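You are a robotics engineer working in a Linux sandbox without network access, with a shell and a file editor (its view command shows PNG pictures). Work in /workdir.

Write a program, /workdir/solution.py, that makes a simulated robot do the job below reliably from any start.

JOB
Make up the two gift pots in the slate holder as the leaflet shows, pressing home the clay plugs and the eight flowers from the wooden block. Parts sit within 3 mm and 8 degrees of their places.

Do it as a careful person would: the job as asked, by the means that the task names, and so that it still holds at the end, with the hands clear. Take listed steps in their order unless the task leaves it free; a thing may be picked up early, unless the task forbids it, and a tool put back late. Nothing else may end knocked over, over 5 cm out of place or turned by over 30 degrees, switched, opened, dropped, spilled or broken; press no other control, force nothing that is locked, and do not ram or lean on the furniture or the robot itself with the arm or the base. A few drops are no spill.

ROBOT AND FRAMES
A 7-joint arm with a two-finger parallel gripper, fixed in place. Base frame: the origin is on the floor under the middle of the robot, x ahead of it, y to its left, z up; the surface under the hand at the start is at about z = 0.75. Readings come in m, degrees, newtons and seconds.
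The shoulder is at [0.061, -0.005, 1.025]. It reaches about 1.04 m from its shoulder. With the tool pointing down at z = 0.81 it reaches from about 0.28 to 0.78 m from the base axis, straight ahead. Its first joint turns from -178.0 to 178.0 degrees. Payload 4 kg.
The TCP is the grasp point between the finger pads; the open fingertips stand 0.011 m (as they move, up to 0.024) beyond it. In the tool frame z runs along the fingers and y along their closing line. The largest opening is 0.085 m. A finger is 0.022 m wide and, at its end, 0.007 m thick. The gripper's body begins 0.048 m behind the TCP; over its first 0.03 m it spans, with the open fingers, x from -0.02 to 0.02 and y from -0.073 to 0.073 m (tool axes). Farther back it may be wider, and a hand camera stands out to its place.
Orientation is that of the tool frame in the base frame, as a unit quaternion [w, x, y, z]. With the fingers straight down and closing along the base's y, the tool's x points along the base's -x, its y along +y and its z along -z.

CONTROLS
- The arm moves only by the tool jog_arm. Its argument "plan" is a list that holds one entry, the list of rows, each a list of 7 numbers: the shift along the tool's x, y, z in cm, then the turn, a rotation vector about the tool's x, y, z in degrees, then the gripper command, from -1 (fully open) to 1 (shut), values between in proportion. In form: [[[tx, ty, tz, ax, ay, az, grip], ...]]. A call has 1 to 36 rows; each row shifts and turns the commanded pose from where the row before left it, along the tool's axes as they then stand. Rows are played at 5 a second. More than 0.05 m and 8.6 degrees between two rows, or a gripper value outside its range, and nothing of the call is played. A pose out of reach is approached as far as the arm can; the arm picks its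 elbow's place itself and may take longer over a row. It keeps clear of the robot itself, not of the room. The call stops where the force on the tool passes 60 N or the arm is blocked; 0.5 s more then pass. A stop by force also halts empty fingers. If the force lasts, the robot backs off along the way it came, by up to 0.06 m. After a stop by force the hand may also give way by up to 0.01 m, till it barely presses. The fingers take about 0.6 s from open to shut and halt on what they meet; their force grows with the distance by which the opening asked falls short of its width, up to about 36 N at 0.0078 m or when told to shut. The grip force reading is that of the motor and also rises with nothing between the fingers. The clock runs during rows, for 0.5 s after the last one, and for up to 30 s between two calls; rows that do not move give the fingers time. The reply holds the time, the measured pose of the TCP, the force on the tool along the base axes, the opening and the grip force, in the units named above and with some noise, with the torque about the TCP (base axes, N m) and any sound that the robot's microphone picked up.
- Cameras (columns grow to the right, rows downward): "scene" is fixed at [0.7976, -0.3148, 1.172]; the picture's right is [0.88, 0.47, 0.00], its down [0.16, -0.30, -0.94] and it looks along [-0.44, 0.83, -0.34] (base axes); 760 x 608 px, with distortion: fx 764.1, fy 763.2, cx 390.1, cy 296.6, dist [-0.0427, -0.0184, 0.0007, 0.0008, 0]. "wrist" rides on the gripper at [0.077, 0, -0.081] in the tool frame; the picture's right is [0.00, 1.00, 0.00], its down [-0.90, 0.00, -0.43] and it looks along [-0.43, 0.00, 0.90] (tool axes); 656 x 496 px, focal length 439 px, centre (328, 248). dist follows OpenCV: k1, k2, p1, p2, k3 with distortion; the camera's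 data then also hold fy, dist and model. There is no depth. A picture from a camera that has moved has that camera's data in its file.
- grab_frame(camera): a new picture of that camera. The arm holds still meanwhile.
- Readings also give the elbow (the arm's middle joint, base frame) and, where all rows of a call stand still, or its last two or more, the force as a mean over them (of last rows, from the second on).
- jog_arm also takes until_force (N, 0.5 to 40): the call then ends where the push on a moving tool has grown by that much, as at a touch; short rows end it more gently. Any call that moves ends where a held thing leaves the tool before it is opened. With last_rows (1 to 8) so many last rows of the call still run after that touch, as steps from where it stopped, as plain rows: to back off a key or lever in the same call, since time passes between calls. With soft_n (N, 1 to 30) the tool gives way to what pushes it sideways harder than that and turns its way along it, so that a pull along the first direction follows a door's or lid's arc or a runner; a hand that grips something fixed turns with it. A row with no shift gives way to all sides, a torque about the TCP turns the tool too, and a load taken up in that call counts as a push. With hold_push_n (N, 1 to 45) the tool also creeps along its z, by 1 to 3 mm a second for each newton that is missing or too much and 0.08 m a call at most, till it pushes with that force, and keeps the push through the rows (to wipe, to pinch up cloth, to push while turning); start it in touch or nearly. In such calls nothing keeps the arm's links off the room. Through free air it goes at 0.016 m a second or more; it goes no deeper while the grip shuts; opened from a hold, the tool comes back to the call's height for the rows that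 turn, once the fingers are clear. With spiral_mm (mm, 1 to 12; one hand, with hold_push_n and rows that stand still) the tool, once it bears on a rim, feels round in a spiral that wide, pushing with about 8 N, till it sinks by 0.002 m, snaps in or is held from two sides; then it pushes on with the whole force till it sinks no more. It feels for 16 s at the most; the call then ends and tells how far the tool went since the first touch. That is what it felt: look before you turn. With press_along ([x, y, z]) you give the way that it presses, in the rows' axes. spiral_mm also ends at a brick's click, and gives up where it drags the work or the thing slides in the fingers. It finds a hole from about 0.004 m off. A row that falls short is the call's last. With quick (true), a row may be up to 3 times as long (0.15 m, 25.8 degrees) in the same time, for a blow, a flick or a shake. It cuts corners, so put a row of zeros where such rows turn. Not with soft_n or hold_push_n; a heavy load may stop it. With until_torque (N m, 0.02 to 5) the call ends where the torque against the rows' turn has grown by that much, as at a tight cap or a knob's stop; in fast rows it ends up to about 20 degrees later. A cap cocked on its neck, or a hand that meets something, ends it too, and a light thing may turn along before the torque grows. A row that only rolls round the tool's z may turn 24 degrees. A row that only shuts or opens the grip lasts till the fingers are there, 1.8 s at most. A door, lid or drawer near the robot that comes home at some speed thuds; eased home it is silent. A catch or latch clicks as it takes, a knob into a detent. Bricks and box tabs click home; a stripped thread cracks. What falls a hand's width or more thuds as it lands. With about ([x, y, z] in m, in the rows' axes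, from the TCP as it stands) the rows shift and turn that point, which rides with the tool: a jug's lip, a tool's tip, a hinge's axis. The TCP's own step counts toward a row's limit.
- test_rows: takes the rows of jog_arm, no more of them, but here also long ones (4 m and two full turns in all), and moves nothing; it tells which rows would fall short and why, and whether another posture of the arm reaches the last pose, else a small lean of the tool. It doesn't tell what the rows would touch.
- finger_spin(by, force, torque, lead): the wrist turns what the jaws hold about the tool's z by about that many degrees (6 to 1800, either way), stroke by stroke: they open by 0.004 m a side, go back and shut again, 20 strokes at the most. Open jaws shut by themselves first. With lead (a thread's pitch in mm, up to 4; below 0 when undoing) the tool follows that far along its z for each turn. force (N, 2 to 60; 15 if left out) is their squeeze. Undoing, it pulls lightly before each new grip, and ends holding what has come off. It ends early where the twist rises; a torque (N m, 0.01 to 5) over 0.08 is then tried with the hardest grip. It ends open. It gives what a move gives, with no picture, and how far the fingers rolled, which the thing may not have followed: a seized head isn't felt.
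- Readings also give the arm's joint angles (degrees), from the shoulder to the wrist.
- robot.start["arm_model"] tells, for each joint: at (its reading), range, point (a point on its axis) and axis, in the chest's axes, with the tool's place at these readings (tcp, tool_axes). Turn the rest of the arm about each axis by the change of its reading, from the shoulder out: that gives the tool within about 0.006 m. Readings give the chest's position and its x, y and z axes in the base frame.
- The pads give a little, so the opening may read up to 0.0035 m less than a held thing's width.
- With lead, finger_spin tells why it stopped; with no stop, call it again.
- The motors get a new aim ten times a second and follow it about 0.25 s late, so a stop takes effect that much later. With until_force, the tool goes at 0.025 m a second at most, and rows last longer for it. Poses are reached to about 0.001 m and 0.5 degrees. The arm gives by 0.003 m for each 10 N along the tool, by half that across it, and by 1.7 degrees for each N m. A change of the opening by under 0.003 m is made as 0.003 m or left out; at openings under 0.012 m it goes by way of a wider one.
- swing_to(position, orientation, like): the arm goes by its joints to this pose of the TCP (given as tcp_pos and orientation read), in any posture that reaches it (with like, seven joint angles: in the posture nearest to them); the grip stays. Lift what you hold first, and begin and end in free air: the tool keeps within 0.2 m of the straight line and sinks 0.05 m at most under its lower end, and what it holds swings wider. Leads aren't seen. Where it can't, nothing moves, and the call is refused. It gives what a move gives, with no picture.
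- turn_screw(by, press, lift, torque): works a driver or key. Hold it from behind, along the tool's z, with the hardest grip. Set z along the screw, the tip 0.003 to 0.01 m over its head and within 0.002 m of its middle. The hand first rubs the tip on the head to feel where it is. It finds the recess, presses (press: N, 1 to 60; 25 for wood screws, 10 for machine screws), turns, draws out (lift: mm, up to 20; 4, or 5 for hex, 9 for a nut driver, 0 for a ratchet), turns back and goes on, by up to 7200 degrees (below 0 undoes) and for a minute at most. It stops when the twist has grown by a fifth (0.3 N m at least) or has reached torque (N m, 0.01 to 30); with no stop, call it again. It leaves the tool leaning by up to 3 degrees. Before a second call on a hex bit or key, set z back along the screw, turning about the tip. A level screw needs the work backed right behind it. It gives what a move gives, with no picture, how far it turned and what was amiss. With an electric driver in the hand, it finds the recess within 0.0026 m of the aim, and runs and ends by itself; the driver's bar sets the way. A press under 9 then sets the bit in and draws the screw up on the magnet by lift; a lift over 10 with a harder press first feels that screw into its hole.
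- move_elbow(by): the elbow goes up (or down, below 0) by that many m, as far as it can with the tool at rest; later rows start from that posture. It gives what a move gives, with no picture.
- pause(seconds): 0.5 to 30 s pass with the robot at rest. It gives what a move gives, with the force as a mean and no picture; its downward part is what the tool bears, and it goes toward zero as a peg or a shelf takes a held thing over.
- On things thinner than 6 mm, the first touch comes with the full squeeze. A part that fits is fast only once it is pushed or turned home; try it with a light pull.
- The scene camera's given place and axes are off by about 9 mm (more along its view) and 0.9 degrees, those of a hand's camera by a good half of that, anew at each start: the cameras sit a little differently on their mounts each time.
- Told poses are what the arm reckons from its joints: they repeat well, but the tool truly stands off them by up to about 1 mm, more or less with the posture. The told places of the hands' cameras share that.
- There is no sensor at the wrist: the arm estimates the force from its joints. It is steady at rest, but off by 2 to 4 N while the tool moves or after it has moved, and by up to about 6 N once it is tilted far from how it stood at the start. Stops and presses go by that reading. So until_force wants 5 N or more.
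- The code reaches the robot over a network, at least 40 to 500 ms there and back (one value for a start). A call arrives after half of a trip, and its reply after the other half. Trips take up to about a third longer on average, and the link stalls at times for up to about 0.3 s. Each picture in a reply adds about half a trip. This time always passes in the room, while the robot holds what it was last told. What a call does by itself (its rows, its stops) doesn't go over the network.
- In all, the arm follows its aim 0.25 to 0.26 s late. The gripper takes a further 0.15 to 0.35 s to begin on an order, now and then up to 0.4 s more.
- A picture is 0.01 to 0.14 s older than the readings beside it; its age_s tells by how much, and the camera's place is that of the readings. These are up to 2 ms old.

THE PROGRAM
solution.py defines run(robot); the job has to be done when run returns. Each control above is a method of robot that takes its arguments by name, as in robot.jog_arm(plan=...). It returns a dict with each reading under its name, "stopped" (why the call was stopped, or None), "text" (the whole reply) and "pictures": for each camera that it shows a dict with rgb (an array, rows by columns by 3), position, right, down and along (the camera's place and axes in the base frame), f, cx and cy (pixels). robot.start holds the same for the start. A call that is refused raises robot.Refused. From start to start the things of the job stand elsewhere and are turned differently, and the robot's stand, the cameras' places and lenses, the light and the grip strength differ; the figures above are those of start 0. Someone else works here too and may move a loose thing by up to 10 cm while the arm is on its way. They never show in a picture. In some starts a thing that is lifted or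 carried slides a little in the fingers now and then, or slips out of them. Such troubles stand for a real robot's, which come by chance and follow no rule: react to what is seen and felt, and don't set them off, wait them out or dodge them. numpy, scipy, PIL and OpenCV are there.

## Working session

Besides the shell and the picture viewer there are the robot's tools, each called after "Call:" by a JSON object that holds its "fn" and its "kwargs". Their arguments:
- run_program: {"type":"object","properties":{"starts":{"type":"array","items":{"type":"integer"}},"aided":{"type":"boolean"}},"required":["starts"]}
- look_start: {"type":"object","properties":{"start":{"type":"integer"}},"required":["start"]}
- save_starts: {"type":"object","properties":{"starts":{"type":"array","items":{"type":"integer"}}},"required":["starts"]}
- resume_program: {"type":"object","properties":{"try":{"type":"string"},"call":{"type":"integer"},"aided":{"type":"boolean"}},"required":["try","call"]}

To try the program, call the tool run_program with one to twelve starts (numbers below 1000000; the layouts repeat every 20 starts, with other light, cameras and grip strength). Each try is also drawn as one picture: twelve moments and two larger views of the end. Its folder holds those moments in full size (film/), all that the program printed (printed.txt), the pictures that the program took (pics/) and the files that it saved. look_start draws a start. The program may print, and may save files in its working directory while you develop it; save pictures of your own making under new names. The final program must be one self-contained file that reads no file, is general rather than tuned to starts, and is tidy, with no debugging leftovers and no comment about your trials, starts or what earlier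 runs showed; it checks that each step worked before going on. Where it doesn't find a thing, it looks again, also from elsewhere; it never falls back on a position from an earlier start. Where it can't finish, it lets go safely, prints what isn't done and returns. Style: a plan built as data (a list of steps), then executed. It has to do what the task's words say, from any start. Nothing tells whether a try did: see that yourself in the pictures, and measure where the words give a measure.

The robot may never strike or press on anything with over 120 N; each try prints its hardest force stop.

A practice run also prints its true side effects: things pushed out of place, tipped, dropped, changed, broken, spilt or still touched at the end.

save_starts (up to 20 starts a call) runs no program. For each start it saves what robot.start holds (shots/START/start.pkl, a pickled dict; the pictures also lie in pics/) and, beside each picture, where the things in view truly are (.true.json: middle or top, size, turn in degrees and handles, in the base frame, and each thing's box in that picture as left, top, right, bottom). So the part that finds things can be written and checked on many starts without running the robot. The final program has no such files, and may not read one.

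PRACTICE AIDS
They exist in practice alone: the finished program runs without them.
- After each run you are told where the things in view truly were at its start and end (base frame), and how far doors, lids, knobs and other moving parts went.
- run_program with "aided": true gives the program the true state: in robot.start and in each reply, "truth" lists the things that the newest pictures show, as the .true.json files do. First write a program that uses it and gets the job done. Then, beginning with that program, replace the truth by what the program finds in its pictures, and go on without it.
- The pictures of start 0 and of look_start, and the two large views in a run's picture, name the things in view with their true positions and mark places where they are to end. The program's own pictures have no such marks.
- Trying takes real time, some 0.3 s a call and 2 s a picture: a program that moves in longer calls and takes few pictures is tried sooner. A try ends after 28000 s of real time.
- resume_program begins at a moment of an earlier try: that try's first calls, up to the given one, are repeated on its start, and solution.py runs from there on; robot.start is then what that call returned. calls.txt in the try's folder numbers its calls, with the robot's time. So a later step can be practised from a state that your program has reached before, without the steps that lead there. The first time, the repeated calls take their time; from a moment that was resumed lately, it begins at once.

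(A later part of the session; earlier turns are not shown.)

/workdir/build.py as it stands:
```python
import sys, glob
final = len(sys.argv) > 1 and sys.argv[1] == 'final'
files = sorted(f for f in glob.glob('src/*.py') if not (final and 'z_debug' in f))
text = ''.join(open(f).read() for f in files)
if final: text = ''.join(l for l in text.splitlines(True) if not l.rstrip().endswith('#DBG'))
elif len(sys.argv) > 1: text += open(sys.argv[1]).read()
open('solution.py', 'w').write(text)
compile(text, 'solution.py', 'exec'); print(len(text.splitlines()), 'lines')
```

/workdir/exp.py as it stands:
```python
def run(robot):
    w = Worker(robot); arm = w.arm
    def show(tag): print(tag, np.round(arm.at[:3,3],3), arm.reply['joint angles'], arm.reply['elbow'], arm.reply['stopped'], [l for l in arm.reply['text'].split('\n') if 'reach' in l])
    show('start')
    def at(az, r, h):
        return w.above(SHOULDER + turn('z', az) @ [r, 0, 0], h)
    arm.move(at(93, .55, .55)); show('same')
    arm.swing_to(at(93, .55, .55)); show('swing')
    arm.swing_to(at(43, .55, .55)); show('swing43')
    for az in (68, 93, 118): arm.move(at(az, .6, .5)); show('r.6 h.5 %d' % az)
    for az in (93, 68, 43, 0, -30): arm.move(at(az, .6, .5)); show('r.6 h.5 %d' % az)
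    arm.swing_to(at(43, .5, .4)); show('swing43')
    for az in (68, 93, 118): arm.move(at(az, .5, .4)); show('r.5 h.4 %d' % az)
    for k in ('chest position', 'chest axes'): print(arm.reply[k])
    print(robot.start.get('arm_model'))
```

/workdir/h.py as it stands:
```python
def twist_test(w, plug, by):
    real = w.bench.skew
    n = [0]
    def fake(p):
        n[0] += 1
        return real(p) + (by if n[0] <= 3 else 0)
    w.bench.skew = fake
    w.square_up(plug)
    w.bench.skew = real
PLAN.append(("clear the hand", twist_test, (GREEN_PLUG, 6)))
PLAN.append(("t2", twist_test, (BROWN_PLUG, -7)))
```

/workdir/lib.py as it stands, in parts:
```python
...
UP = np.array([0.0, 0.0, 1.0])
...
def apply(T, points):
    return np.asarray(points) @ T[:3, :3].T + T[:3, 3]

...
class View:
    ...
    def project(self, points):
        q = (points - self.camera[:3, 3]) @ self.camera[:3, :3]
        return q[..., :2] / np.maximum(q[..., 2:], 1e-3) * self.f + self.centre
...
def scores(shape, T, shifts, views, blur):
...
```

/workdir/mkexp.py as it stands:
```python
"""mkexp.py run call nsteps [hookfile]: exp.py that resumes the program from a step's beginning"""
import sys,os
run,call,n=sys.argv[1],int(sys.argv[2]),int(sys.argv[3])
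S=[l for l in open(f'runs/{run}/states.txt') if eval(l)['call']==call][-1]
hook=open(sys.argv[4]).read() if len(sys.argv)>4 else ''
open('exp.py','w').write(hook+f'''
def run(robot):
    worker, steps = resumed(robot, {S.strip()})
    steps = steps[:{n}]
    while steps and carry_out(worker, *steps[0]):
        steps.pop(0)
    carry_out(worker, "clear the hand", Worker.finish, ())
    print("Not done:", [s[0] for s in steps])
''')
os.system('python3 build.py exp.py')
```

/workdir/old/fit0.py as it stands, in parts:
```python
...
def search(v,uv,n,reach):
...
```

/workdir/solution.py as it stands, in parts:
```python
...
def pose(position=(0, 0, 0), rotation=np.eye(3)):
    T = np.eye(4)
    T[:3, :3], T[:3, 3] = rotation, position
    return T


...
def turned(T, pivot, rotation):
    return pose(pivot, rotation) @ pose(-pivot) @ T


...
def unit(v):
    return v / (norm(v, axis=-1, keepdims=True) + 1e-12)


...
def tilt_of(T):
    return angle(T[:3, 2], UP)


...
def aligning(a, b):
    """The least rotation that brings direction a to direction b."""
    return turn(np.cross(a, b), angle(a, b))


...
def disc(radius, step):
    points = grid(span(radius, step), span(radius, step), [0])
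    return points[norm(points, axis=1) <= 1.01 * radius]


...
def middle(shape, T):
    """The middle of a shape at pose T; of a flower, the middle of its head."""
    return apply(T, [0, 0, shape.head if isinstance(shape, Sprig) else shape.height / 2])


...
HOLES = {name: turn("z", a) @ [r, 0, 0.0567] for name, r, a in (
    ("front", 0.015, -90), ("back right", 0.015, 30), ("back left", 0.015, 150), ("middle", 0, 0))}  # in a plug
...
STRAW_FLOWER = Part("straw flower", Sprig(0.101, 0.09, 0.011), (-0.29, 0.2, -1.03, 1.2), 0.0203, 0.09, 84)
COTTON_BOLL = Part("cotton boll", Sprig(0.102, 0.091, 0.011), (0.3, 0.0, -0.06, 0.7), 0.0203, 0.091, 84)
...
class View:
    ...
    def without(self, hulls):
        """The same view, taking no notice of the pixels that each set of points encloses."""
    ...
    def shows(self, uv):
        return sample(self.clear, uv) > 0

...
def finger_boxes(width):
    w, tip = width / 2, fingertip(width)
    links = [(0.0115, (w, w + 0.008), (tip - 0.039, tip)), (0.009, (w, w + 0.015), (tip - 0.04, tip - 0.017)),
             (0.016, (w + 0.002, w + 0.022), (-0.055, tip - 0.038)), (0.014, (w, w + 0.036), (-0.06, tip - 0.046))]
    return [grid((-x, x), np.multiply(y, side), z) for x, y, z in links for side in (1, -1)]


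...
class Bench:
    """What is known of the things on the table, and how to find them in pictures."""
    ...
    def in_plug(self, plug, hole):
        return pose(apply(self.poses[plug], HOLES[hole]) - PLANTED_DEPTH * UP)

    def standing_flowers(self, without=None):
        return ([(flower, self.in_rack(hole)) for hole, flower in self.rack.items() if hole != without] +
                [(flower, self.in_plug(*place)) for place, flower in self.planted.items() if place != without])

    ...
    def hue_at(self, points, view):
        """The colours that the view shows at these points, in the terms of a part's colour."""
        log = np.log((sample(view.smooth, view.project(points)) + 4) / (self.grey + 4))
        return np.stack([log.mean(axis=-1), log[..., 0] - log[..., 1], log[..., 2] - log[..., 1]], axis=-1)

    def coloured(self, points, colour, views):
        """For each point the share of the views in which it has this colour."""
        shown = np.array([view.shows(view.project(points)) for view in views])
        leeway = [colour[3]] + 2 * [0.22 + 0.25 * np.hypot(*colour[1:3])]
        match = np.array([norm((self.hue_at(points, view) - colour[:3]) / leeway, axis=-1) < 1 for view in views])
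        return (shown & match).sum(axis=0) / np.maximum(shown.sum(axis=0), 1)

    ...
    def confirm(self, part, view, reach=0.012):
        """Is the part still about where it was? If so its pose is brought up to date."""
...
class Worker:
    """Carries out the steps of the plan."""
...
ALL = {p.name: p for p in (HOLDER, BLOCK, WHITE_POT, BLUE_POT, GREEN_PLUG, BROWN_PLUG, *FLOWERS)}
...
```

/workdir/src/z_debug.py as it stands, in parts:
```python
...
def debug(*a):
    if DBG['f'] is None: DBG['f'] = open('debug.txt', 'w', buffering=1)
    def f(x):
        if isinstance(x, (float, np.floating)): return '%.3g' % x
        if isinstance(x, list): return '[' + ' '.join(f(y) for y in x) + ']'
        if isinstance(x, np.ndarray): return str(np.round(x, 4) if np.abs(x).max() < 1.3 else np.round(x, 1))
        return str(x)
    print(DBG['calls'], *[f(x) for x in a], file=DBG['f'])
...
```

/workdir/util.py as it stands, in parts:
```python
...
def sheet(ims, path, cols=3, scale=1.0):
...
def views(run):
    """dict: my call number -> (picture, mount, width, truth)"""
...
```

```bash
cd /workdir && cp -r src old/src6 && cat > hook_bias.py <<'E'

_press = Worker.press; _ins = Worker.insert; CUR = {}
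def _insert(self, plug, hole):
    CUR['out'] = unit(self.bench.poses[plug][:3, :3] @ (HOLES[hole] * [1, 1, 0]))
    r = _ins(self, plug, hole)
    CUR.clear()
    return r
def _press_b(self, home, snaps, limit):
    if CUR: home = pose(BIAS * CUR['out']) @ home
    return _press(self, home, snaps, limit)
Worker.insert = _insert; Worker.press = _press_b
E
sed 's/BIAS/0.0015/' hook_bias.py > h.py && python3 mkexp.py 032_start101 221 2 h.py; grep -c . solution.py; sed -n 220,223p runs/032_start101/calls.txt | cut -c1-200
```

```text
1507 lines
1234
220 433.4 s jog_arm
221 433.5 s grab_frame
222 435.2 s jog_arm
223 439.2 s jog_arm
```

Call:
{"fn": "resume_program", "kwargs": {"try": "032_start101", "call": 221, "aided": true}}

```text
start 101: the program ran to its end; ended at 520 s after 51 calls; force stops 0; side effects: none; picture: runs/033_start101/film.png
truly, at the start (base frame, m): slate pot holder middle [0.316, 0.362, 0.774], turned -89.0 degrees; white gift pot middle [0.008, 0.662, 0.776], turned -158.0 degrees; blue gift pot middle [0.245, 0.734, 0.786], turned 124.0 degrees; green clay plug middle [0.382, 0.615, 0.788], turned 64.0 degrees; wired bunny tail middle [0.458, 0.255, 0.801], turned -43.0 degrees; wired bunny tail middle [0.536, 0.25, 0.801], turned -43.0 degrees; wired bunny tail middle [0.527, 0.328, 0.801], turned -43.0 degrees; wired cotton boll middle [0.603, 0.322, 0.815], turned -43.0 degrees; brown clay plug middle [0.165, 0.684, 0.788], turned 134.0 degrees; wired statice sprig middle [0.502, 0.214, 0.798], turned -43.0 degrees; wired statice sprig middle [0.493, 0.291, 0.798], turned -43.0 degrees; wired statice sprig middle [0.571, 0.286, 0.798], turned -43.0 degrees; wired straw flower middle [0.56, 0.364, 0.814],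 turned -44.0 degrees; grey project board middle [0.35, 0.461, 0.754], turned -43.0 degrees; flower block middle [0.531, 0.289, 0.771], turned -43.0 degrees
truly, at the end (base frame, m): slate pot holder middle [0.316, 0.362, 0.774], turned -89.0 degrees; white gift pot middle [0.315, 0.415, 0.796], turned 113.0 degrees; blue gift pot middle [0.316, 0.311, 0.796], turned 93.0 degrees; green clay plug middle [0.315, 0.415, 0.802], turned 31.0 degrees; wired bunny tail middle [0.323, 0.402, 0.855], turned 52.0 degrees; wired bunny tail middle [0.3, 0.415, 0.854], turned -9.0 degrees; wired bunny tail middle [0.322, 0.428, 0.854], turned -41.0 degrees; wired cotton boll middle [0.604, 0.324, 0.815], turned -43.0 degrees; brown clay plug middle [0.316, 0.311, 0.802], turned 148.0 degrees; wired statice sprig middle [0.301, 0.312, 0.851], turned 80.0 degrees; wired statice sprig middle [0.324, 0.324, 0.851], turned -100.0 degrees; wired statice sprig middle [0.323, 0.298, 0.852], turned -24.0 degrees; wired straw flower middle [0.559, 0.364, 0.814], turned -44.0 degrees; grey project board middle [0.35, 0.461, 0.754], turned -43.0 degrees; flower block middle [0.531, 0.289, 0.771], turned -44.0 degrees
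Not done: []
```

```bash
cd /workdir && grep -v "direct\|choose\|fit " runs/033_start101/debug.txt | cut -c1-150 | sed -n 8,70p
```

```text
228   jog 446 [501.3 214.  866.1] F [1.6 2.1 -2] w 14.9 g 16.2 J3 12.8 J7 12.9
229 hold statice sprig [-0.1 0.3 74.4] change [0 0 0] 0.000115 truth in hand [-0.1 0 40.1] mine [-0.2 0.1 40.4] tilt 1
230   jog 452 [352.1 361.2 999.2] F [0.1 -0.6 0.8] w 14.9 g 16.4 J3 -15 J7 93.2
231 hold statice sprig [-0.1 0.3 74.4] change [0 0 0] 0.000115 truth in hand [-0.1 -0.2 40.2] mine [-0.2 0.1 40.4] tilt 1
231 tip [326.6 247.5] [-1.7  2.6] gain 19.8 level 0.372
231 hold statice sprig [-1.2 -0.3 74.4] change [-1.1 -0.6 -0] 1.18 truth in hand [-0.1 -0.2 40.2] mine [-0.7 -0.1 40.4] tilt 1
232   jog 455 [301.2 311.3 950.9] F [0.6 0.4 0] w 14.9 g 15.9 J3 -16.4 J7 91.8
233 hold statice sprig [-1.2 -0.3 74.4] change [0 0 0] 0.000115 truth in hand [-0.2 0.9 40.9] mine [-0.7 -0.1 40.4] tilt 1
234   jog 457 [301.5 311.3 913.5] F [0.7 0 -1.4] w 14.9 g 16.3 J3 -16 J7 90.1
235 hold statice sprig [-1.2 -0.3 74.4] change [0 0 0] 0.000115 truth in hand [-0.4 0 40.5] mine [-0.7 -0.1 40.4] tilt 1
235 strays -0.805 -1 0.968
235 aim [ -0.5  -0.3 -23.3]
236   jog 459 [301.6 311.2 910.9] F [0.6 -1.1 -0.9] w 14.9 g 15.9 J3 -16 J7 90
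237   jog 462 [300.3 311.8 892.9] F [1.4 0 3.3] w 15.1 g 17.2 J3 -15.8 J7 89
238   jog 463 [299.7 312.6 892.7] F [1.4 -0.1 6.3] w 15.1 g 16.9 J3 -15.7 J7 88.8
239   jog 464 [299.8 311.6 892.3] F [0.4 1.4 7.5] w 15.1 g 16.8 J3 -16 J7 89.7
240   jog 466 [299.2 311.7 891.3] F [-0.7 1.8 8.3] w 14.9 g 16.8 J3 -15.9 J7 89 heard: snap
240 depth 13.7 snap 1
241   jog 468 [299.  311.5 891.3] F [-0.8 2.1 0.1] w 27.6 g 0.2 J3 -15.9 J7 89.1
242   jog 470 [298.5 310.5 957.4] F [-0.7 0.8 -1.9] w 27.6 g 0.1 J3 -17.5 J7 90.5
243 head 1
243 ===== statice into the brown plug, back right
244   jog 471 [298.5 310.5 957.3] F [-0.6 0.8 -1.9] w 35.5 g 0.1 J3 -17.5 J7 90.5
245   jog 477 [492.3 292.6 927.9] F [-0.7 1 1.2] w 35.5 g 0.1 J3 -6.4 J7 83.5
247   jog 479 [491.9 291.2 888.4] F [-0.7 0.6 0.8] w 35.5 g 0.1 J3 -6.2 J7 82.3
248   jog 482 [491.7 291.8 838.6] F [-0.7 -1.6 1.3] w 35.5 g 0.1 J3 -6.1 J7 81.6
249   jog 484 [492.  291.8 839. ] F [-1.7 -1.9 0] w 15.1 g 16.4 J3 -6.3 J7 81.9
250   jog 486 [491.9 291.6 867.2] F [-0.4 0 -3.5] w 14.9 g 16.1 J3 -6.8 J7 82
251 hold statice sprig [-0.6 0.1 75] change [0 0 0] 0.000115 truth in hand [0.2 0.3 41.2] mine [-0.5 0 41] tilt 0
252   jog 491 [449.7 373.8 999.4] F [0.7 -1.2 -1.4] w 14.4 g 15.7 J3 5.4 J7 18.8
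253 hold statice sprig [-0.6 0.1 75] change [0 0 0] 0.000115 truth in hand [0.4 -3.4 40.4] mine [-0.5 0 41] tilt 9
253 tip [325.9 247.9] [-24.6   1.9] gain 25.4 level 0.368
253 hold statice sprig [-1 -8.9 74.4] change [-0.5 -8.9 -0.7] 8.57 truth in hand [0.4 -3.4 40.4] mine [-0.7 -3.8 40.7] tilt 9
254   jog 494 [323.8 323.6 951.1] F [0.3 -0.4 1.1] w 14.4 g 15.6 J3 6.7 J7 2.2
255 hold statice sprig [-1 -8.9 74.4] change [0 0 0] 0.000115 truth in hand [-0.1 -3.6 40] mine [-0.7 -3.8 40.7] tilt 2
256   jog 496 [325.  324.7 914.1] F [0.1 1.1 -0.2] w 14.9 g 16.4 J3 6.7 J7 0.5
257 hold statice sprig [-1 -8.9 74.4] change [0 0 0] 0.000115 truth in hand [-0.4 -3.8 40.9] mine [-0.7 -3.8 40.7] tilt 2
257 strays -0.819 0 0.962
257 aim [ -0.8  -1.1 -23.2]
258   jog 498 [324.7 323.7 911.2] F [-0.9 0 -0.9] w 14.9 g 16.1 J3 6.7 J7 0.4
259   jog 501 [325.2 324.4 893.4] F [0.5 0.4 1.9] w 14.9 g 16.2 J3 6.5 J7 0.1 stopped in row 13: the force on the tool changed by as much as was asked
260   jog 502 [324.8 325.5 893. ] F [0.6 -0.2 4.5] w 14.9 g 15.9 J3 6.6 J7 -0.3
261   jog 504 [326.  325.7 892.6] F [-0.5 -0.8 5.9] w 14.9 g 16.4 J3 6.6 J7 -0.1
262   jog 505 [325.6 325.7 892.3] F [0.6 -0.8 7.6] w 14.9 g 16.1 J3 6.6 J7 -0.2
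263   jog 506 [325.4 324.7 891.5] F [1 -0.8 7.2] w 14.9 g 16.1 J3 6.5 J7 0 heard: snap
263 depth 13.9 snap 1
264   jog 508 [325.3 324.5 891.6] F [0.2 -0.1 -0.9] w 27.1 g 0 J3 6.5 J7 -0.1
265   jog 510 [324.2 324.3 957. ] F [0.1 -1 -2.8] w 27.1 g 0 J3 6 J7 0.7
266 head 1
266 ===== clear the hand
267   jog 512 [324.2 324.3 956.8] F [0.2 -1 -2.7] w 47.3 g 0 J3 6 J7 0.7
268   jog 513 [324.3 324.3 956.8] F [0.2 -1 -2.7] w 47.3 g 0.1 J3 6 J7 0.7
269   jog 515 [324.2 324.3 956.8] F [0.3 -0.9 -2.8] w 85.2 g 0.1 J3 6 J7 0.7
270   jog 516 [ 325.1  325.  1050.3] F [0 0.6 -2.5] w 85.2 g 0.1 J3 5.3 J7 2.2
271   jog 519 [ 298.   331.5 1053.2] F [1.7 -1.4 -0.6] w 85.2 g 0 J3 4.3 J7 11.1
```

```bash
cd /workdir && python3 - <<'E'
import glob,re,numpy as np,collections
for f in sorted(glob.glob('runs/03[0-2]*/debug.txt')+glob.glob('runs/029*/debug.txt')):
    pre=[];post=[];px=[];state=None
    for l in open(f):
        if '=====' in l: state='pre'
        m=re.search(r'tip \[.*?\] \[\s*(\S+)\s+(\S+?)\s*\] gain',l)
        if m: state='post'; px.append((float(m[1]),float(m[2])))
        m=re.search(r'hold (bunny|statice|cotton|straw).*truth in hand \[(\S+) (\S+) (\S+)\] mine \[(\S+) (\S+) (\S+)\]',l)
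        if m:
            v=np.array(list(map(float,m.groups()[1:]))); (pre if state=='pre' else post).append(v[:3]-v[3:])
    if pre: print(f[5:18],'pre',np.median(pre,0).round(1),np.std(pre,0).round(1),'post',np.median(post,0).round(1),np.std(post,0).round(1),'px',np.median(px,0).round(1))
E
```

```text
029_start93/d pre [-0.4  0.2  0.1] [0.7 0.4 0.3] post [ 0.  -0.1  0.1] [0.8 0.3 0.3] px [0.3 2.6]
030_start100/ pre [-0.8 -0.2  0. ] [0.5 0.4 0.2] post [-0.2  0.2  0. ] [0.6 0.3 0.3] px [-1.   2.8]
030_start102/ pre [ 1.6 -0.2 -0. ] [0.9 0.3 0.5] post [ 1.4 -0.4 -0.1] [0.9 0.4 0.3] px [ 0.9 -1. ]
030_start103/ pre [ 1.2  0.1 -0.2] [0.9 0.6 0.3] post [ 0.8  0.  -0. ] [0.8 0.6 0.3] px [ 1.9 -0.6]
030_start104/ pre [0.1 0.2 0.1] [0.7 0.4 0.4] post [0.4 0.4 0. ] [0.7 0.4 0.4] px [-0.8  0.2]
030_start105/ pre [-0.4  0.1  0. ] [0.6 0.4 0.4] post [ 0.2 -0.4 -0.1] [0.7 0.4 0.4] px [1.6 2.4]
030_start106/ pre [0.6 0.3 0.1] [0.7 0.3 0.3] post [ 0.7 -0.1  0. ] [0.6 0.4 0.4] px [3.  0.8]
030_start108/ pre [0.3 0.2 0.1] [0.7 0.6 0.4] post [ 0.4 -0.5 -0.2] [0.8 0.4 0.4] px [4.2 0. ]
030_start109/ pre [-0.1 -0.2  0.2] [0.5 0.5 0.3] post [0.5 0.  0.1] [0.5 0.3 0.3] px [-1.6  3.2]
030_start110/ pre [-0.2  0.2  0. ] [0.7 0.3 0.4] post [ 0.4 -0.  -0.1] [0.6 0.2 0.3] px [1.8 2.6]
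032_start101/ pre [0.  0.2 0.1] [0.8 0.7 0.3] post [ 0.2  0.1 -0.1] [0.7 0.3 0.3] px [1.3 1.8]
032_start109/ pre [ 0.  -0.6  0.1] [0.8 0.5 0.4] post [ 0.5 -0.2  0.2] [0.6 0.3 0.4] px [-2.4  2.2]
```

```bash
cd /workdir && cut -c1-80 runs/032_start101/states.txt | sed -n 10,17p; sed 's/BIAS/0.004/' hook_bias.py > h.py && python3 mkexp.py 032_start101 154 5 h.py
```

```text
{'call': 118, 'step': 'press the brown plug home', 'mount': [[0.0012542907614619
{'call': 131, 'step': 'bunny tail into the green plug, front', 'mount': [[0.0012
{'call': 154, 'step': 'bunny tail into the green plug, back left', 'mount': [[0.
{'call': 177, 'step': 'bunny tail into the green plug, back right', 'mount': [[0
{'call': 199, 'step': 'statice into the brown plug, front', 'mount': [[0.0012542
{'call': 221, 'step': 'statice into the brown plug, back left', 'mount': [[0.001
{'call': 263, 'step': 'statice into the brown plug, back right', 'mount': [[0.00
{'call': 285, 'step': 'cotton boll into the green plug, middle', 'mount': [[0.00
1507 lines
```

Call:
{"fn": "resume_program", "kwargs": {"try": "032_start101", "call": 154, "aided": true}}

```text
start 101: the program ran to its end; ended at 527 s after 118 calls; force stops 0; side effects: none; picture: runs/034_start101/film.png
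truly, at the start (base frame, m): slate pot holder middle [0.316, 0.362, 0.774], turned -89.0 degrees; white gift pot middle [0.008, 0.662, 0.776], turned -158.0 degrees; blue gift pot middle [0.245, 0.734, 0.786], turned 124.0 degrees; green clay plug middle [0.382, 0.615, 0.788], turned 64.0 degrees; wired bunny tail middle [0.458, 0.255, 0.801], turned -43.0 degrees; wired bunny tail middle [0.536, 0.25, 0.801], turned -43.0 degrees; wired bunny tail middle [0.527, 0.328, 0.801], turned -43.0 degrees; wired cotton boll middle [0.603, 0.322, 0.815], turned -43.0 degrees; brown clay plug middle [0.165, 0.684, 0.788], turned 134.0 degrees; wired statice sprig middle [0.502, 0.214, 0.798], turned -43.0 degrees; wired statice sprig middle [0.493, 0.291, 0.798], turned -43.0 degrees; wired statice sprig middle [0.571, 0.286, 0.798], turned -43.0 degrees; wired straw flower middle [0.56, 0.364, 0.814], turned -44.0 degrees; grey project board middle [0.35, 0.461, 0.754], turned -43.0 degrees; flower block middle [0.531, 0.289, 0.771], turned -43.0 degrees
truly, at the end (base frame, m): slate pot holder middle [0.316, 0.362, 0.774], turned -89.0 degrees; white gift pot middle [0.315, 0.414, 0.796], turned 112.0 degrees; blue gift pot middle [0.317, 0.31, 0.796], turned 95.0 degrees; green clay plug middle [0.315, 0.414, 0.802], turned 30.0 degrees; wired bunny tail middle [0.323, 0.401, 0.854], turned -121.0 degrees; wired bunny tail middle [0.3, 0.414, 0.854], turned -10.0 degrees; wired bunny tail middle [0.323, 0.427, 0.854], turned -40.0 degrees; wired cotton boll middle [0.604, 0.324, 0.815], turned -43.0 degrees; brown clay plug middle [0.317, 0.31, 0.802], turned 149.0 degrees; wired statice sprig middle [0.302, 0.31, 0.851], turned -100.0 degrees; wired statice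 sprig middle [0.325, 0.323, 0.851], turned 34.0 degrees; wired statice sprig middle [0.324, 0.297, 0.851], turned -20.0 degrees; wired straw flower middle [0.561, 0.364, 0.814], turned -44.0 degrees; grey project board middle [0.35, 0.461, 0.754], turned -43.0 degrees; flower block middle [0.531, 0.289, 0.771], turned -44.0 degrees
Not done: []
```

```bash
cd /workdir && grep "depth\|SETBACK\|=====\|heard" runs/034_start101/debug.txt | cut -c1-150; python3 end_check.py 034; sed 's/BIAS/-0.003/' hook_bias.py > h.py && python3 mkexp.py 032_start101 154 5 h.py
```

```text
154 ===== bunny tail into the green plug, back left
173   jog 353 [326.2 432.1 893.9] F [1.5 0.8 7.1] w 13.7 g 19.4 J3 9.7 J7 -21.3 heard: snap
173 depth 13.6 snap 1
176 ===== bunny tail into the green plug, back right
196   jog 398 [325.3 397.6 892.9] F [1.4 1.6 7.2] w 13.7 g 18.1 J3 28.5 J7 -100 heard: snap
196 depth 13 snap 1
199 ===== statice into the brown plug, front
219   jog 436 [325.4 296.4 892. ] F [-0.2 -0.5 7.9] w 15.1 g 17.5 J3 3 J7 -3.2 heard: snap
219 depth 14 snap 1
222 ===== statice into the brown plug, back left
241   jog 473 [299.  311.9 890.2] F [-0.4 1.8 6.9] w 14.9 g 17.4 J3 16.8 J7 -76 heard: snap
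241 depth 14 snap 1
244 ===== statice into the brown plug, back right
263   jog 514 [326.9 327.5 891. ] F [1.4 -0.3 8.9] w 14.9 g 17.8 J3 -6.2 J7 7.2 heard: snap
263 depth 13.5 snap 1
266 ===== clear the hand
034_start101 whi 0.1 | blu 0.1 | gre 0.1 -1° | bro 0.1 -2° | bun 0.3 | bun 0.2 | bun 0.6 | sta 0.3 | sta 0.7 | sta 0.8 | cot 302.6 Z-54 T2 | str 250.0 Z-54
1507 lines
```

Call:
{"fn": "resume_program", "kwargs": {"try": "032_start101", "call": 154, "aided": true}}

```text
start 101: the program ran to its end; ended at 520 s after 120 calls; force stops 0; side effects: none; picture: runs/035_start101/film.png
truly, at the start (base frame, m): slate pot holder middle [0.316, 0.362, 0.774], turned -89.0 degrees; white gift pot middle [0.008, 0.662, 0.776], turned -158.0 degrees; blue gift pot middle [0.245, 0.734, 0.786], turned 124.0 degrees; green clay plug middle [0.382, 0.615, 0.788], turned 64.0 degrees; wired bunny tail middle [0.458, 0.255, 0.801], turned -43.0 degrees; wired bunny tail middle [0.536, 0.25, 0.801], turned -43.0 degrees; wired bunny tail middle [0.527, 0.328, 0.801], turned -43.0 degrees; wired cotton boll middle [0.603, 0.322, 0.815], turned -43.0 degrees; brown clay plug middle [0.165, 0.684, 0.788], turned 134.0 degrees; wired statice sprig middle [0.502, 0.214, 0.798], turned -43.0 degrees; wired statice sprig middle [0.493, 0.291, 0.798], turned -43.0 degrees; wired statice sprig middle [0.571, 0.286, 0.798], turned -43.0 degrees; wired straw flower middle [0.56, 0.364, 0.814], turned -44.0 degrees; grey project board middle [0.35, 0.461, 0.754], turned -43.0 degrees; flower block middle [0.531, 0.289, 0.771], turned -43.0 degrees
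truly, at the end (base frame, m): slate pot holder middle [0.316, 0.362, 0.774], turned -89.0 degrees; white gift pot middle [0.315, 0.414, 0.796], turned 112.0 degrees; blue gift pot middle [0.317, 0.31, 0.796], turned 95.0 degrees; green clay plug middle [0.315, 0.414, 0.802], turned 30.0 degrees; wired bunny tail middle [0.322, 0.401, 0.854], turned -121.0 degrees; wired bunny tail middle [0.3, 0.414, 0.854], turned -10.0 degrees; wired bunny tail middle [0.323, 0.427, 0.854], turned -42.0 degrees; wired cotton boll middle [0.604, 0.324, 0.815], turned -43.0 degrees; brown clay plug middle [0.317, 0.31, 0.802], turned 149.0 degrees; wired statice sprig middle [0.302, 0.31, 0.851], turned -99.0 degrees; wired statice sprig middle [0.325, 0.323, 0.851], turned -11.0 degrees; wired statice sprig middle [0.324, 0.297, 0.851], turned -21.0 degrees; wired straw flower middle [0.56, 0.364, 0.814], turned -44.0 degrees; grey project board middle [0.35, 0.461, 0.754], turned -43.0 degrees; flower block middle [0.531, 0.289, 0.771], turned -44.0 degrees
Not done: []
```

```bash
cd /workdir && grep "depth\|SETBACK\|=====\|heard" runs/035_start101/debug.txt | cut -c1-150; python3 end_check.py 035
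```

```text
154 ===== bunny tail into the green plug, back left
173   jog 351 [321.9 425.5 893.4] F [-0.2 0.2 7.7] w 13.7 g 19.5 J3 9.9 J7 -23.1 heard: snap
173 depth 13.3 snap 1
176 ===== bunny tail into the green plug, back right
196   jog 390 [322.4 402.7 892.3] F [1.4 -0.7 8.5] w 13.7 g 18 J3 27.9 J7 -100 heard: snap
196 depth 13 snap 1
199 ===== statice into the brown plug, front
219   jog 428 [323.  301.1 890.2] F [1 0.4 7.6] w 14.9 g 17.1 J3 2.6 J7 -4.1 heard: snap
219 depth 14 snap 1
222 ===== statice into the brown plug, back left
242   jog 467 [304.9 310.2 890.6] F [-0.4 1 8.3] w 14.9 g 16.8 J3 16.3 J7 -74.2 heard: snap
242 depth 14 snap 1
245 ===== statice into the brown plug, back right
265   jog 506 [323.4 322.1 892. ] F [-0.3 -0.8 7] w 15.1 g 16.6 J3 -3.6 J7 5.7 heard: snap
265 depth 13.2 snap 1
268 ===== clear the hand
035_start101 whi 0.1 | blu 0.1 | gre 0.1 -1° | bro 0.1 -2° | bun 0.3 | bun 0.8 | bun 0.6 | sta 0.3 | sta 0.7 | sta 0.8 | cot 302.6 Z-54 T1 | str 249.0 Z-54 T2
```

```bash
cd /workdir && python3 build.py && cat lib.py | head -30; cat > t_lean.py <<'E'
import sys,glob,re,time
from util import *
import solution as S
from solution import *
S.debug=lambda *a:None; S.debug_fit=lambda *a:None
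def lean_of(bench,place,view,blur=2):
    flower,T=bench.planted[place],bench.in_plug(*place)
    view=view.without([apply(U,h) for f,U in bench.standing_flowers(place) for h in f.shape.hulls[:1]])
    tries=[turned(T,T[:3,3],aligning(UP,UP+d)) for d in disc(0.14,0.02)]
    s=np.array([scores(flower.shape,U,np.zeros((1,3)),[view],blur)[0] for U in tries])
    return tries[s.argmax()],s.max(),s[len(s)//2]
def lean_col(bench,place,view):
    flower,T=bench.planted[place],bench.in_plug(*place)
    view=view.without([apply(U,h) for f,U in bench.standing_flowers(place) for h in f.shape.hulls[:1]])
    head=middle(flower.shape,T); shifts=disc(0.009,0.0005)
    r=flower.shape.radius
    P=head+disc(0.009+1.4*r,0.0005)
    c=bench.coloured(P,flower.colour,[view]); shown=view.shows(view.project(P))
    D=cdist(head+shifts,P)
    w=np.where(D<r,1.0,0)
    s=w@(shown*(2*c-1))
    b=shifts[s>=s.max()-2].mean(axis=0)
    return turned(T,T[:3,3],aligning(UP,head+b-T[:3,3])),s.max()/w[0].sum(),0
if __name__=='__main__':
  for d in sorted(glob.glob('runs/032*')+glob.glob('runs/030*')):
    V=views(d[5:]); states=[eval(l) for l in open(d+'/states.txt')]
    heads=[int(l.split()[0]) for l in open(d+'/debug.txt') if re.match(r'\d+ head',l)]
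    out=[]
    for n in heads:
        st=next(s for s in states if s['call']>=n)
        class R: start=None
        b=Bench(); b.grey=np.array(st['grey']); b.board=np.array(st['board']); b.poses={ALL[p]:np.array(T) for p,T in st['poses'].items()}
        b.seated={ALL[p]:s for p,s in st['seated'].items()}; b.planted={(ALL[p],h):ALL[f] for (p,h),f in st['planted'].items()}
        place=list(b.planted)[-1]
        pic,mount,width,truth=V[n]; view=View(pic,mount); view=view.without([apply(view.tool,box) for box in finger_boxes(width)])
        b.confirm(place[0],view)
        t0=time.time(); T,s,s0=lean_of(b,place,view); t1=time.time(); T2,s2,_=lean_col(b,place,view)
        out.append('%s %.1f(%.2f) %.1f(%.2f)'%(b.planted[place].name[:3],tilt_of(T),s,tilt_of(T2),s2))
    print(d[5:],' | '.join(out),'%.2f'%(t1-t0))
E
python3 t_lean.py
```

```text
1488 lines
import cv2
import numpy as np
from scipy.spatial.transform import Rotation

UP = np.array([0.0, 0.0, 1.0])

def pose(position=(0, 0, 0), rotation=np.eye(3)):
    T = np.eye(4)
    T[:3, :3], T[:3, 3] = rotation, position
    return T

def turn(axis, degrees):
    return Rotation.from_euler(axis, degrees, degrees=True).as_matrix()

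def apply(T, points):
    return np.asarray(points) @ T[:3, :3].T + T[:3, 3]

def unit(v):
    return v / np.linalg.norm(v, axis=-1, keepdims=True)

def wrap(degrees, period=360):
    return (degrees + period / 2) % period - period / 2

def bearing(v):
    return np.degrees(np.arctan2(v[1], v[0]))

def hand_down(heading, tilt=0):
    return turn("z", heading) @ np.diag([-1.0, 1.0, -1.0]) @ turn("y", tilt)

TOLD_MOUNT = pose([0.0767, 0, -0.0813], turn("y", -25.59) @ turn("z", 90))
030_start100 bun 1.6(0.31) 0.2(1.00) | bun 6.9(0.21) 0.5(0.99) | bun 3.6(0.24) 0.5(0.98) | sta 3.2(0.10) 0.5(0.86) | sta 7.6(0.23) 0.9(0.83) | sta 3.4(0.15) 0.5(0.82) | cot 0.0(0.24) 5.6(0.76) | str 2.3(0.15) 0.5(0.44) 0.15
030_start101  0.15
030_start102 bun 1.1(0.35) 0.2(0.97) | bun 1.1(0.22) 0.7(1.00) | bun 1.1(0.31) 0.5(1.00) | sta 2.3(0.10) 0.7(0.85) | sta 7.3(0.21) 1.7(0.89) | sta 3.4(0.16) 1.2(0.83) | cot 0.0(0.32) 5.7(0.72) | str 1.6(0.21) 0.5(0.22) 0.36
030_start103 bun 1.6(0.25) 0.2(0.97) | bun 1.6(0.22) 0.5(0.98) | bun 1.1(0.27) 0.8(1.00) | sta 2.6(0.14) 0.5(0.89) | sta 6.8(0.25) 1.4(0.84) | sta 2.6(0.11) 0.9(0.76) | cot 0.0(0.25) 5.7(0.79) | str 1.1(0.20) 0.6(0.32) 0.16
030_start104 bun 1.6(0.18) 0.6(1.00) | bun 6.9(0.25) 1.2(1.00) | bun 1.6(0.22) 1.3(1.00) | sta 2.6(0.14) 0.5(0.89) | sta 7.2(0.25) 0.5(0.86) | sta 2.6(0.17) 1.4(0.86) | cot 1.1(0.28) 1.5(0.66) | str 1.1(0.20) 0.4(0.54) 0.12
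030_start105 bun 1.1(0.23) 1.7(1.00) | bun 1.1(0.30) 1.1(1.00) | bun 2.3(0.25) 0.9(1.00) | sta 7.2(0.14) 0.6(0.86) | sta 8.0(0.13) 0.7(0.88) | sta 3.6(0.26) 0.4(0.86) | cot 0.0(0.36) 5.7(0.63) | str 1.1(0.24) 1.3(0.25) 0.35
030_start106 bun 1.6(0.34) 1.0(0.98) | bun 7.2(0.20) 0.5(0.99) | bun 1.1(0.24) 0.9(1.00) | sta 2.3(0.15) 1.2(0.83) | sta 4.7(0.22) 1.3(0.89) | sta 4.7(0.14) 1.2(0.85) | cot 1.1(0.23) 5.7(0.70) | str 1.6(0.20) 0.7(0.22) 0.30
030_start108 bun 1.6(0.33) 1.0(0.98) | bun 1.1(0.20) 1.3(0.99) | bun 3.6(0.17) 0.5(0.98) | sta 2.6(0.17) 0.4(0.86) | sta 7.3(0.20) 0.5(0.82) | sta 8.0(0.08) 1.6(0.86) | cot 0.0(0.28) 5.7(0.73) | str 1.6(0.23) 0.5(0.35) 0.17
030_start109 bun 1.1(0.32) 0.2(0.99) | bun 1.1(0.23) 1.4(1.00) | bun 1.1(0.25) 0.8(0.98) | sta 2.6(0.18) 0.5(0.87) | sta 7.2(0.21) 1.8(0.91) | sta 2.3(0.15) 1.3(0.81) | cot 1.1(0.36) 5.7(0.72) | str 0.0(0.25) 0.5(0.24) 0.14
030_start110 bun 1.1(0.33) 0.2(0.97) | bun 1.1(0.23) 1.9(0.99) | bun 1.1(0.27) 1.2(1.00) | sta 2.6(0.08) 0.2(0.86) | sta 2.6(0.18) 0.2(0.79) | sta 4.6(0.19) 1.5(0.92) | cot 1.1(0.17) 5.7(0.83) | str 6.1(0.14) 0.9(0.62) 0.25
032_start101 bun 1.1(0.27) 0.7(0.99) | bun 1.6(0.19) 0.7(0.97) | bun 1.6(0.23) 0.3(1.00) | sta 4.6(0.13) 0.9(0.89) | sta 4.1(0.13) 6.0(0.84) | sta 5.1(0.19) 0.9(0.90) | cot 0.0(0.15) 5.6(0.84) | str 2.3(0.17) 1.7(0.57) 0.16
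032_start109 bun 1.1(0.30) 0.7(1.00) | bun 1.1(0.25) 1.9(1.00) | bun 2.6(0.25) 0.8(0.97) | sta 2.6(0.17) 0.3(0.85) | sta 6.7(0.18) 2.2(0.87) | sta 4.1(0.18) 1.6(0.82) | cot 1.1(0.32) 5.7(0.72) | str 1.6(0.25) 0.5(0.25) 0.15
```

```bash
cd /workdir && cat > t_lean2.py <<'E'
import sys,glob,re,time
from util import *
import solution as S
from solution import *
S.debug=lambda *a:None; S.debug_fit=lambda *a:None
ims=[]
def lean_col(bench,place,view,mode):
    flower,T=bench.planted[place],bench.in_plug(*place)
    view=view.without([apply(U,h) for f,U in bench.standing_flowers(place) for h in f.shape.hulls[:1]])
    head=middle(flower.shape,T); shifts=disc(0.008,0.0005)
    r=flower.shape.radius
    P=head+disc(0.008+1.5*r,0.001)
    colour=flower.colour
    if mode&1: colour=(*np.median(bench.hue_at(head+disc(0.004,0.001),view),axis=0),flower.colour[3]*(0.6 if mode&4 else 1))
    c=bench.coloured(P,colour,[view]); shown=view.shows(view.project(P))
    D=cdist(head+shifts,P)
    if mode&2: w=(D<r)*1.0-(abs(D-1.25*r)<0.25*r)*0.8
    else: w=(D<r)*1.0
    s=w@(shown*(2*c-1))
    b=shifts[s>=s.max()-1].mean(axis=0)
    if mode==3 and flower in(COTTON_BOLL,STRAW_FLOWER) and len(ims)<12:
        im=np.uint8(view.rgb); uv=view.project(P).astype(int); im2=im.copy()
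        for (u,v),k,sh in zip(uv,c,shown):
            if sh and k: im2[v,u]=(255,0,0)
        u,v=view.project(head).astype(int); ims.append(np.hstack([im[v-70:v+70,u-70:u+70],im2[v-70:v+70,u-70:u+70]]))
    return tilt_of(turned(T,T[:3,3],aligning(UP,head+b-T[:3,3])))
if __name__=='__main__':
  R={}
  for d in sorted(glob.glob('runs/032*')+glob.glob('runs/030*')+glob.glob('runs/029*')):
    V=views(d[5:]); states=[eval(l) for l in open(d+'/states.txt')]
    heads=[int(l.split()[0]) for l in open(d+'/debug.txt') if re.match(r'\d+ head',l)]
    for n in heads:
        st=next(s for s in states if s['call']>=n)
        b=Bench(); b.grey=np.array(st['grey']); b.board=np.array(st['board']); b.poses={ALL[p]:np.array(T) for p,T in st['poses'].items()}
        b.seated={ALL[p]:s for p,s in st['seated'].items()}; b.planted={(ALL[p],h):ALL[f] for (p,h),f in st['planted'].items()}
        place=list(b.planted)[-1]
        pic,mount,width,truth=V[n]; view=View(pic,mount); view=view.without([apply(view.tool,box) for box in finger_boxes(width)])
        b.confirm(place[0],view)
        for mode in (0,2,1,3,7): R.setdefault((b.planted[place].name,mode),[]).append(lean_col(b,place,view,mode))
  for k in sorted(R): print(k,np.sort(R[k])[::-1][:8].round(1),np.median(R[k]).round(1))
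  sheet(ims,'v/a.png',4,1.6)
E
python3 t_lean2.py
```

```text
('bunny tail', 0) [1.9 1.7 1.6 1.5 1.5 1.5 1.5 1.2] 0.7
('bunny tail', 1) [1.7 1.6 1.5 1.5 1.5 1.5 1.4 1.2] 0.7
('bunny tail', 2) [3.4 3.  2.8 2.8 2.5 2.2 1.7 1.4] 0.8
('bunny tail', 3) [3.4 3.4 2.5 2.2 2.2 1.7 1.4 1.4] 0.9
('bunny tail', 7) [3.4 2.8 2.5 1.9 1.7 1.4 1.4 1.3] 0.9
('cotton boll', 0) [5.1 5.  5.  5.  5.  5.  5.  5. ] 5.0
('cotton boll', 1) [5.1 5.  5.  5.  5.  5.  5.  5. ] 5.0
('cotton boll', 2) [5.  5.  4.9 4.8 4.  3.7 3.5 3.3] 3.6
('cotton boll', 3) [5.  4.7 4.7 4.5 3.8 3.7 3.7 3.5] 3.7
('cotton boll', 7) [4.7 3.2 1.4 1.4 1.4 1.4 1.1 1. ] 1.3
('statice sprig', 0) [6.2 2.  1.7 1.5 1.5 1.5 1.5 1.5] 1.1
('statice sprig', 1) [6.6 1.7 1.5 1.5 1.5 1.5 1.5 1.5] 1.0
('statice sprig', 2) [5.7 2.8 2.7 2.5 2.4 2.4 1.5 1.5] 1.1
('statice sprig', 3) [6.2 2.8 2.4 2.4 2.4 2.2 2.1 1.5] 1.3
('statice sprig', 7) [5.6 2.9 2.8 2.6 2.4 2.4 2.  1.6] 0.9
('straw flower', 0) [1.7 1.1 0.9 0.7 0.7 0.5 0.5 0.5] 0.5
('straw flower', 1) [1.7 1.1 0.7 0.7 0.5 0.5 0.5 0.5] 0.5
('straw flower', 2) [2.1 1.4 1.3 0.9 0.9 0.9 0.9 0.9] 0.9
('straw flower', 3) [2.  1.3 1.1 0.9 0.9 0.9 0.9 0.7] 0.9
('straw flower', 7) [1.4 1.3 1.1 0.9 0.9 0.9 0.9 0.7] 0.9
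```

View /workdir/v/a.png

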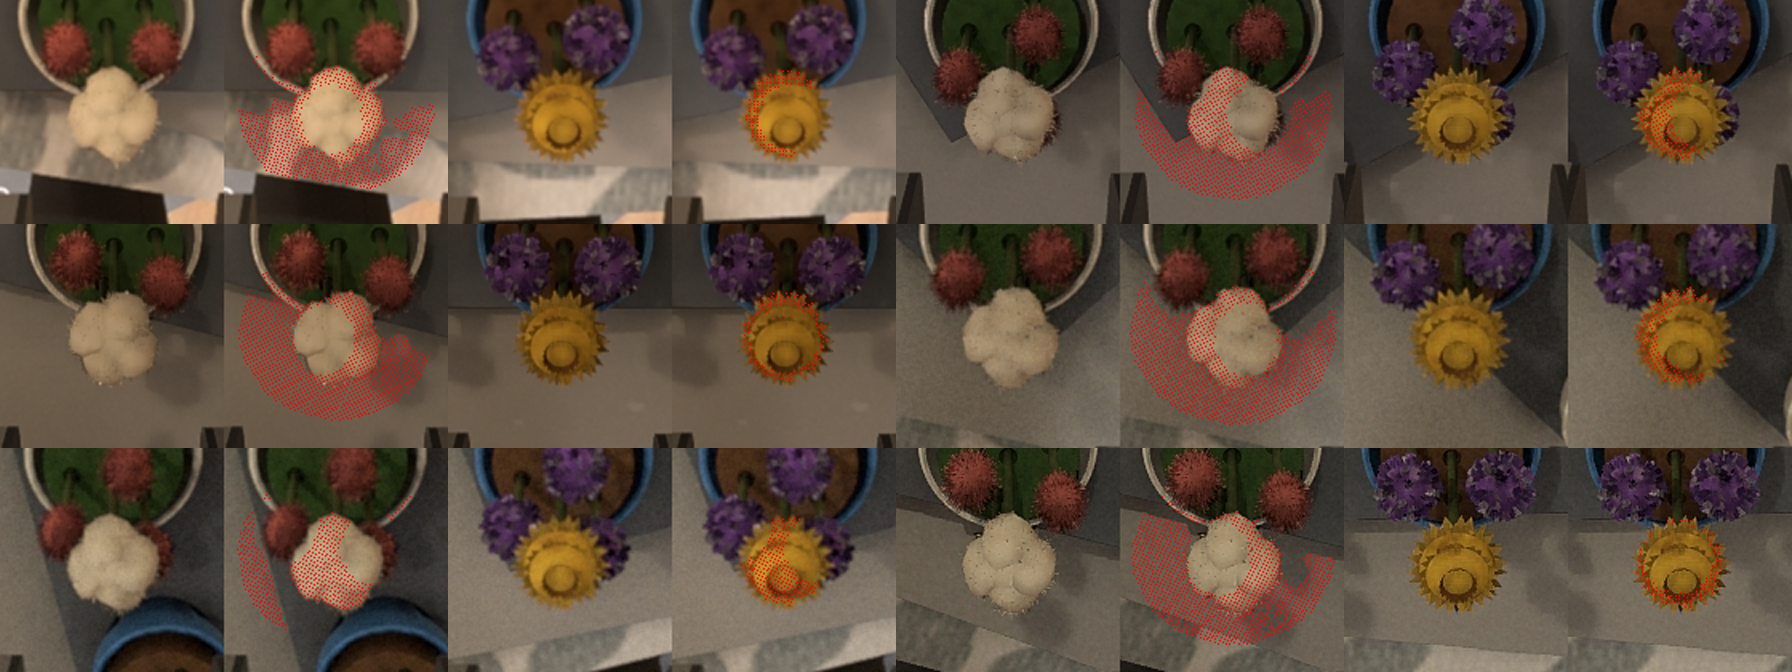

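```bash
cd /workdir && cat > t_lean3.py <<'E'
import sys,glob,re,time
from util import *
import solution as S
from solution import *
S.debug=lambda *a:None; S.debug_fit=lambda *a:None
def lean_col(bench,place,view,W,ring):
    flower,T=bench.planted[place],bench.in_plug(*place)
    view=view.without([apply(U,f.shape.hulls[0]) for f,U in bench.standing_flowers(place) if f is flower])
    head=middle(flower.shape,T); heads=head+disc(0.008,0.0005)
    r=flower.shape.radius
    P=head+disc(0.008+1.5*r,0.001); P=P[view.shows(view.project(P))]
    colour=np.median(bench.hue_at(head+disc(0.004,0.001),view),axis=0)
    like=np.exp(-(((bench.hue_at(P,view)-colour)/W)**2).sum(axis=1))
    D=cdist(heads,P)
    s=((D<r)*1.0-ring*(abs(D-1.25*r)<0.25*r))@(like-0.3)
    return tilt_of(turned(T,T[:3,3],aligning(UP,heads[s.argmax()]-T[:3,3])))
if __name__=='__main__':
  R={}
  for d in sorted(glob.glob('runs/032*')+glob.glob('runs/030*')+glob.glob('runs/029*')):
    V=views(d[5:]); states=[eval(l) for l in open(d+'/states.txt')]
    heads=[int(l.split()[0]) for l in open(d+'/debug.txt') if re.match(r'\d+ head',l)]
    for n in heads:
        st=next(s for s in states if s['call']>=n)
        b=Bench(); b.grey=np.array(st['grey']); b.board=np.array(st['board']); b.poses={ALL[p]:np.array(T) for p,T in st['poses'].items()}
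        b.seated={ALL[p]:s for p,s in st['seated'].items()}; b.planted={(ALL[p],h):ALL[f] for (p,h),f in st['planted'].items()}
        place=list(b.planted)[-1]
        pic,mount,width,truth=V[n]; view=View(pic,mount); view=view.without([apply(view.tool,box) for box in finger_boxes(width)])
        b.confirm(place[0],view)
        for W in ((0.5,0.25,0.35),(0.7,0.3,0.4),(0.4,0.3,0.4)):
          for ring in (0,0.5,1): R.setdefault((W,ring,b.planted[place].name),[]).append(lean_col(b,place,view,W,ring))
  for k in sorted(R): print(k,np.sort(R[k])[::-1][:6].round(1),np.median(R[k]).round(1))
E
python3 t_lean3.py
```

```text
((0.4, 0.3, 0.4), 0, 'bunny tail') [1.5 1.4 1.4 1.3 1.3 1.3] 0.7
((0.4, 0.3, 0.4), 0, 'cotton boll') [2.4 1.6 1.6 1.  1.  1. ] 1.0
((0.4, 0.3, 0.4), 0, 'statice sprig') [5.8 2.4 2.  1.5 1.5 1.5] 0.9
((0.4, 0.3, 0.4), 0, 'straw flower') [1.  0.9 0.9 0.7 0.7 0.7] 0.7
((0.4, 0.3, 0.4), 0.5, 'bunny tail') [1.4 1.4 1.3 1.3 1.3 1.3] 1.0
((0.4, 0.3, 0.4), 0.5, 'cotton boll') [1.1 1.  1.  1.  1.  0.6] 0.5
((0.4, 0.3, 0.4), 0.5, 'statice sprig') [5.8 2.4 2.4 2.4 2.  2. ] 1.5
((0.4, 0.3, 0.4), 0.5, 'straw flower') [0.9 0.9 0.9 0.9 0.6 0.6] 0.6
((0.4, 0.3, 0.4), 1, 'bunny tail') [1.9 1.3 1.3 1.3 1.3 1.3] 1.0
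((0.4, 0.3, 0.4), 1, 'cotton boll') [1.1 1.  1.  0.7 0.6 0.4] 0.4
((0.4, 0.3, 0.4), 1, 'statice sprig') [5.8 2.9 2.4 2.4 2.4 2.4] 1.5
((0.4, 0.3, 0.4), 1, 'straw flower') [0.9 0.9 0.9 0.9 0.6 0.6] 0.6
((0.5, 0.25, 0.35), 0, 'bunny tail') [1.  1.  1.  0.7 0.7 0.7] 0.5
((0.5, 0.25, 0.35), 0, 'cotton boll') [2.4 1.6 1.6 1.  1.  1. ] 1.0
((0.5, 0.25, 0.35), 0, 'statice sprig') [6.2 2.4 1.5 1.5 1.5 1.5] 0.7
((0.5, 0.25, 0.35), 0, 'straw flower') [0.9 0.9 0.7 0.7 0.6 0.6] 0.6
((0.5, 0.25, 0.35), 0.5, 'bunny tail') [1.3 1.3 1.  1.  1.  1. ] 0.5
((0.5, 0.25, 0.35), 0.5, 'cotton boll') [1.1 1.  1.  1.  1.  1. ] 0.7
((0.5, 0.25, 0.35), 0.5, 'statice sprig') [5.8 2.9 2.  1.5 1.5 1.5] 0.7
((0.5, 0.25, 0.35), 0.5, 'straw flower') [0.9 0.9 0.9 0.9 0.6 0.6] 0.6
((0.5, 0.25, 0.35), 1, 'bunny tail') [1.3 1.3 1.  1.  1.  1. ] 0.5
((0.5, 0.25, 0.35), 1, 'cotton boll') [1.1 1.  0.6 0.4 0.4 0.4] 0.4
((0.5, 0.25, 0.35), 1, 'statice sprig') [5.8 2.9 2.4 2.  1.7 1.5] 0.9
((0.5, 0.25, 0.35), 1, 'straw flower') [0.9 0.9 0.9 0.9 0.6 0.6] 0.6
((0.7, 0.3, 0.4), 0, 'bunny tail') [0.7 0.7 0.7 0.7 0.7 0.7] 0.5
((0.7, 0.3, 0.4), 0, 'cotton boll') [2.4 1.6 1.6 1.3 1.3 1. ] 1.0
((0.7, 0.3, 0.4), 0, 'statice sprig') [6.2 1.5 1.5 1.5 1.5 1.5] 0.7
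((0.7, 0.3, 0.4), 0, 'straw flower') [1.1 1.  0.9 0.7 0.6 0.6] 0.6
((0.7, 0.3, 0.4), 0.5, 'bunny tail') [1.  1.  1.  0.7 0.7 0.7] 0.5
((0.7, 0.3, 0.4), 0.5, 'cotton boll') [1.3 1.  1.  1.  0.4 0.4] 0.4
((0.7, 0.3, 0.4), 0.5, 'statice sprig') [6.2 2.4 2.4 1.5 1.5 1.5] 0.7
((0.7, 0.3, 0.4), 0.5, 'straw flower') [0.9 0.9 0.9 0.9 0.6 0.6] 0.6
((0.7, 0.3, 0.4), 1, 'bunny tail') [1.  1.  1.  1.  1.  0.5] 0.5
((0.7, 0.3, 0.4), 1, 'cotton boll') [1.  1.  1.  1.  0.4 0.4] 0.4
((0.7, 0.3, 0.4), 1, 'statice sprig') [6.2 2.4 2.4 2.4 2.  1.5] 0.7
((0.7, 0.3, 0.4), 1, 'straw flower') [0.9 0.9 0.9 0.9 0.6 0.6] 0.6
```

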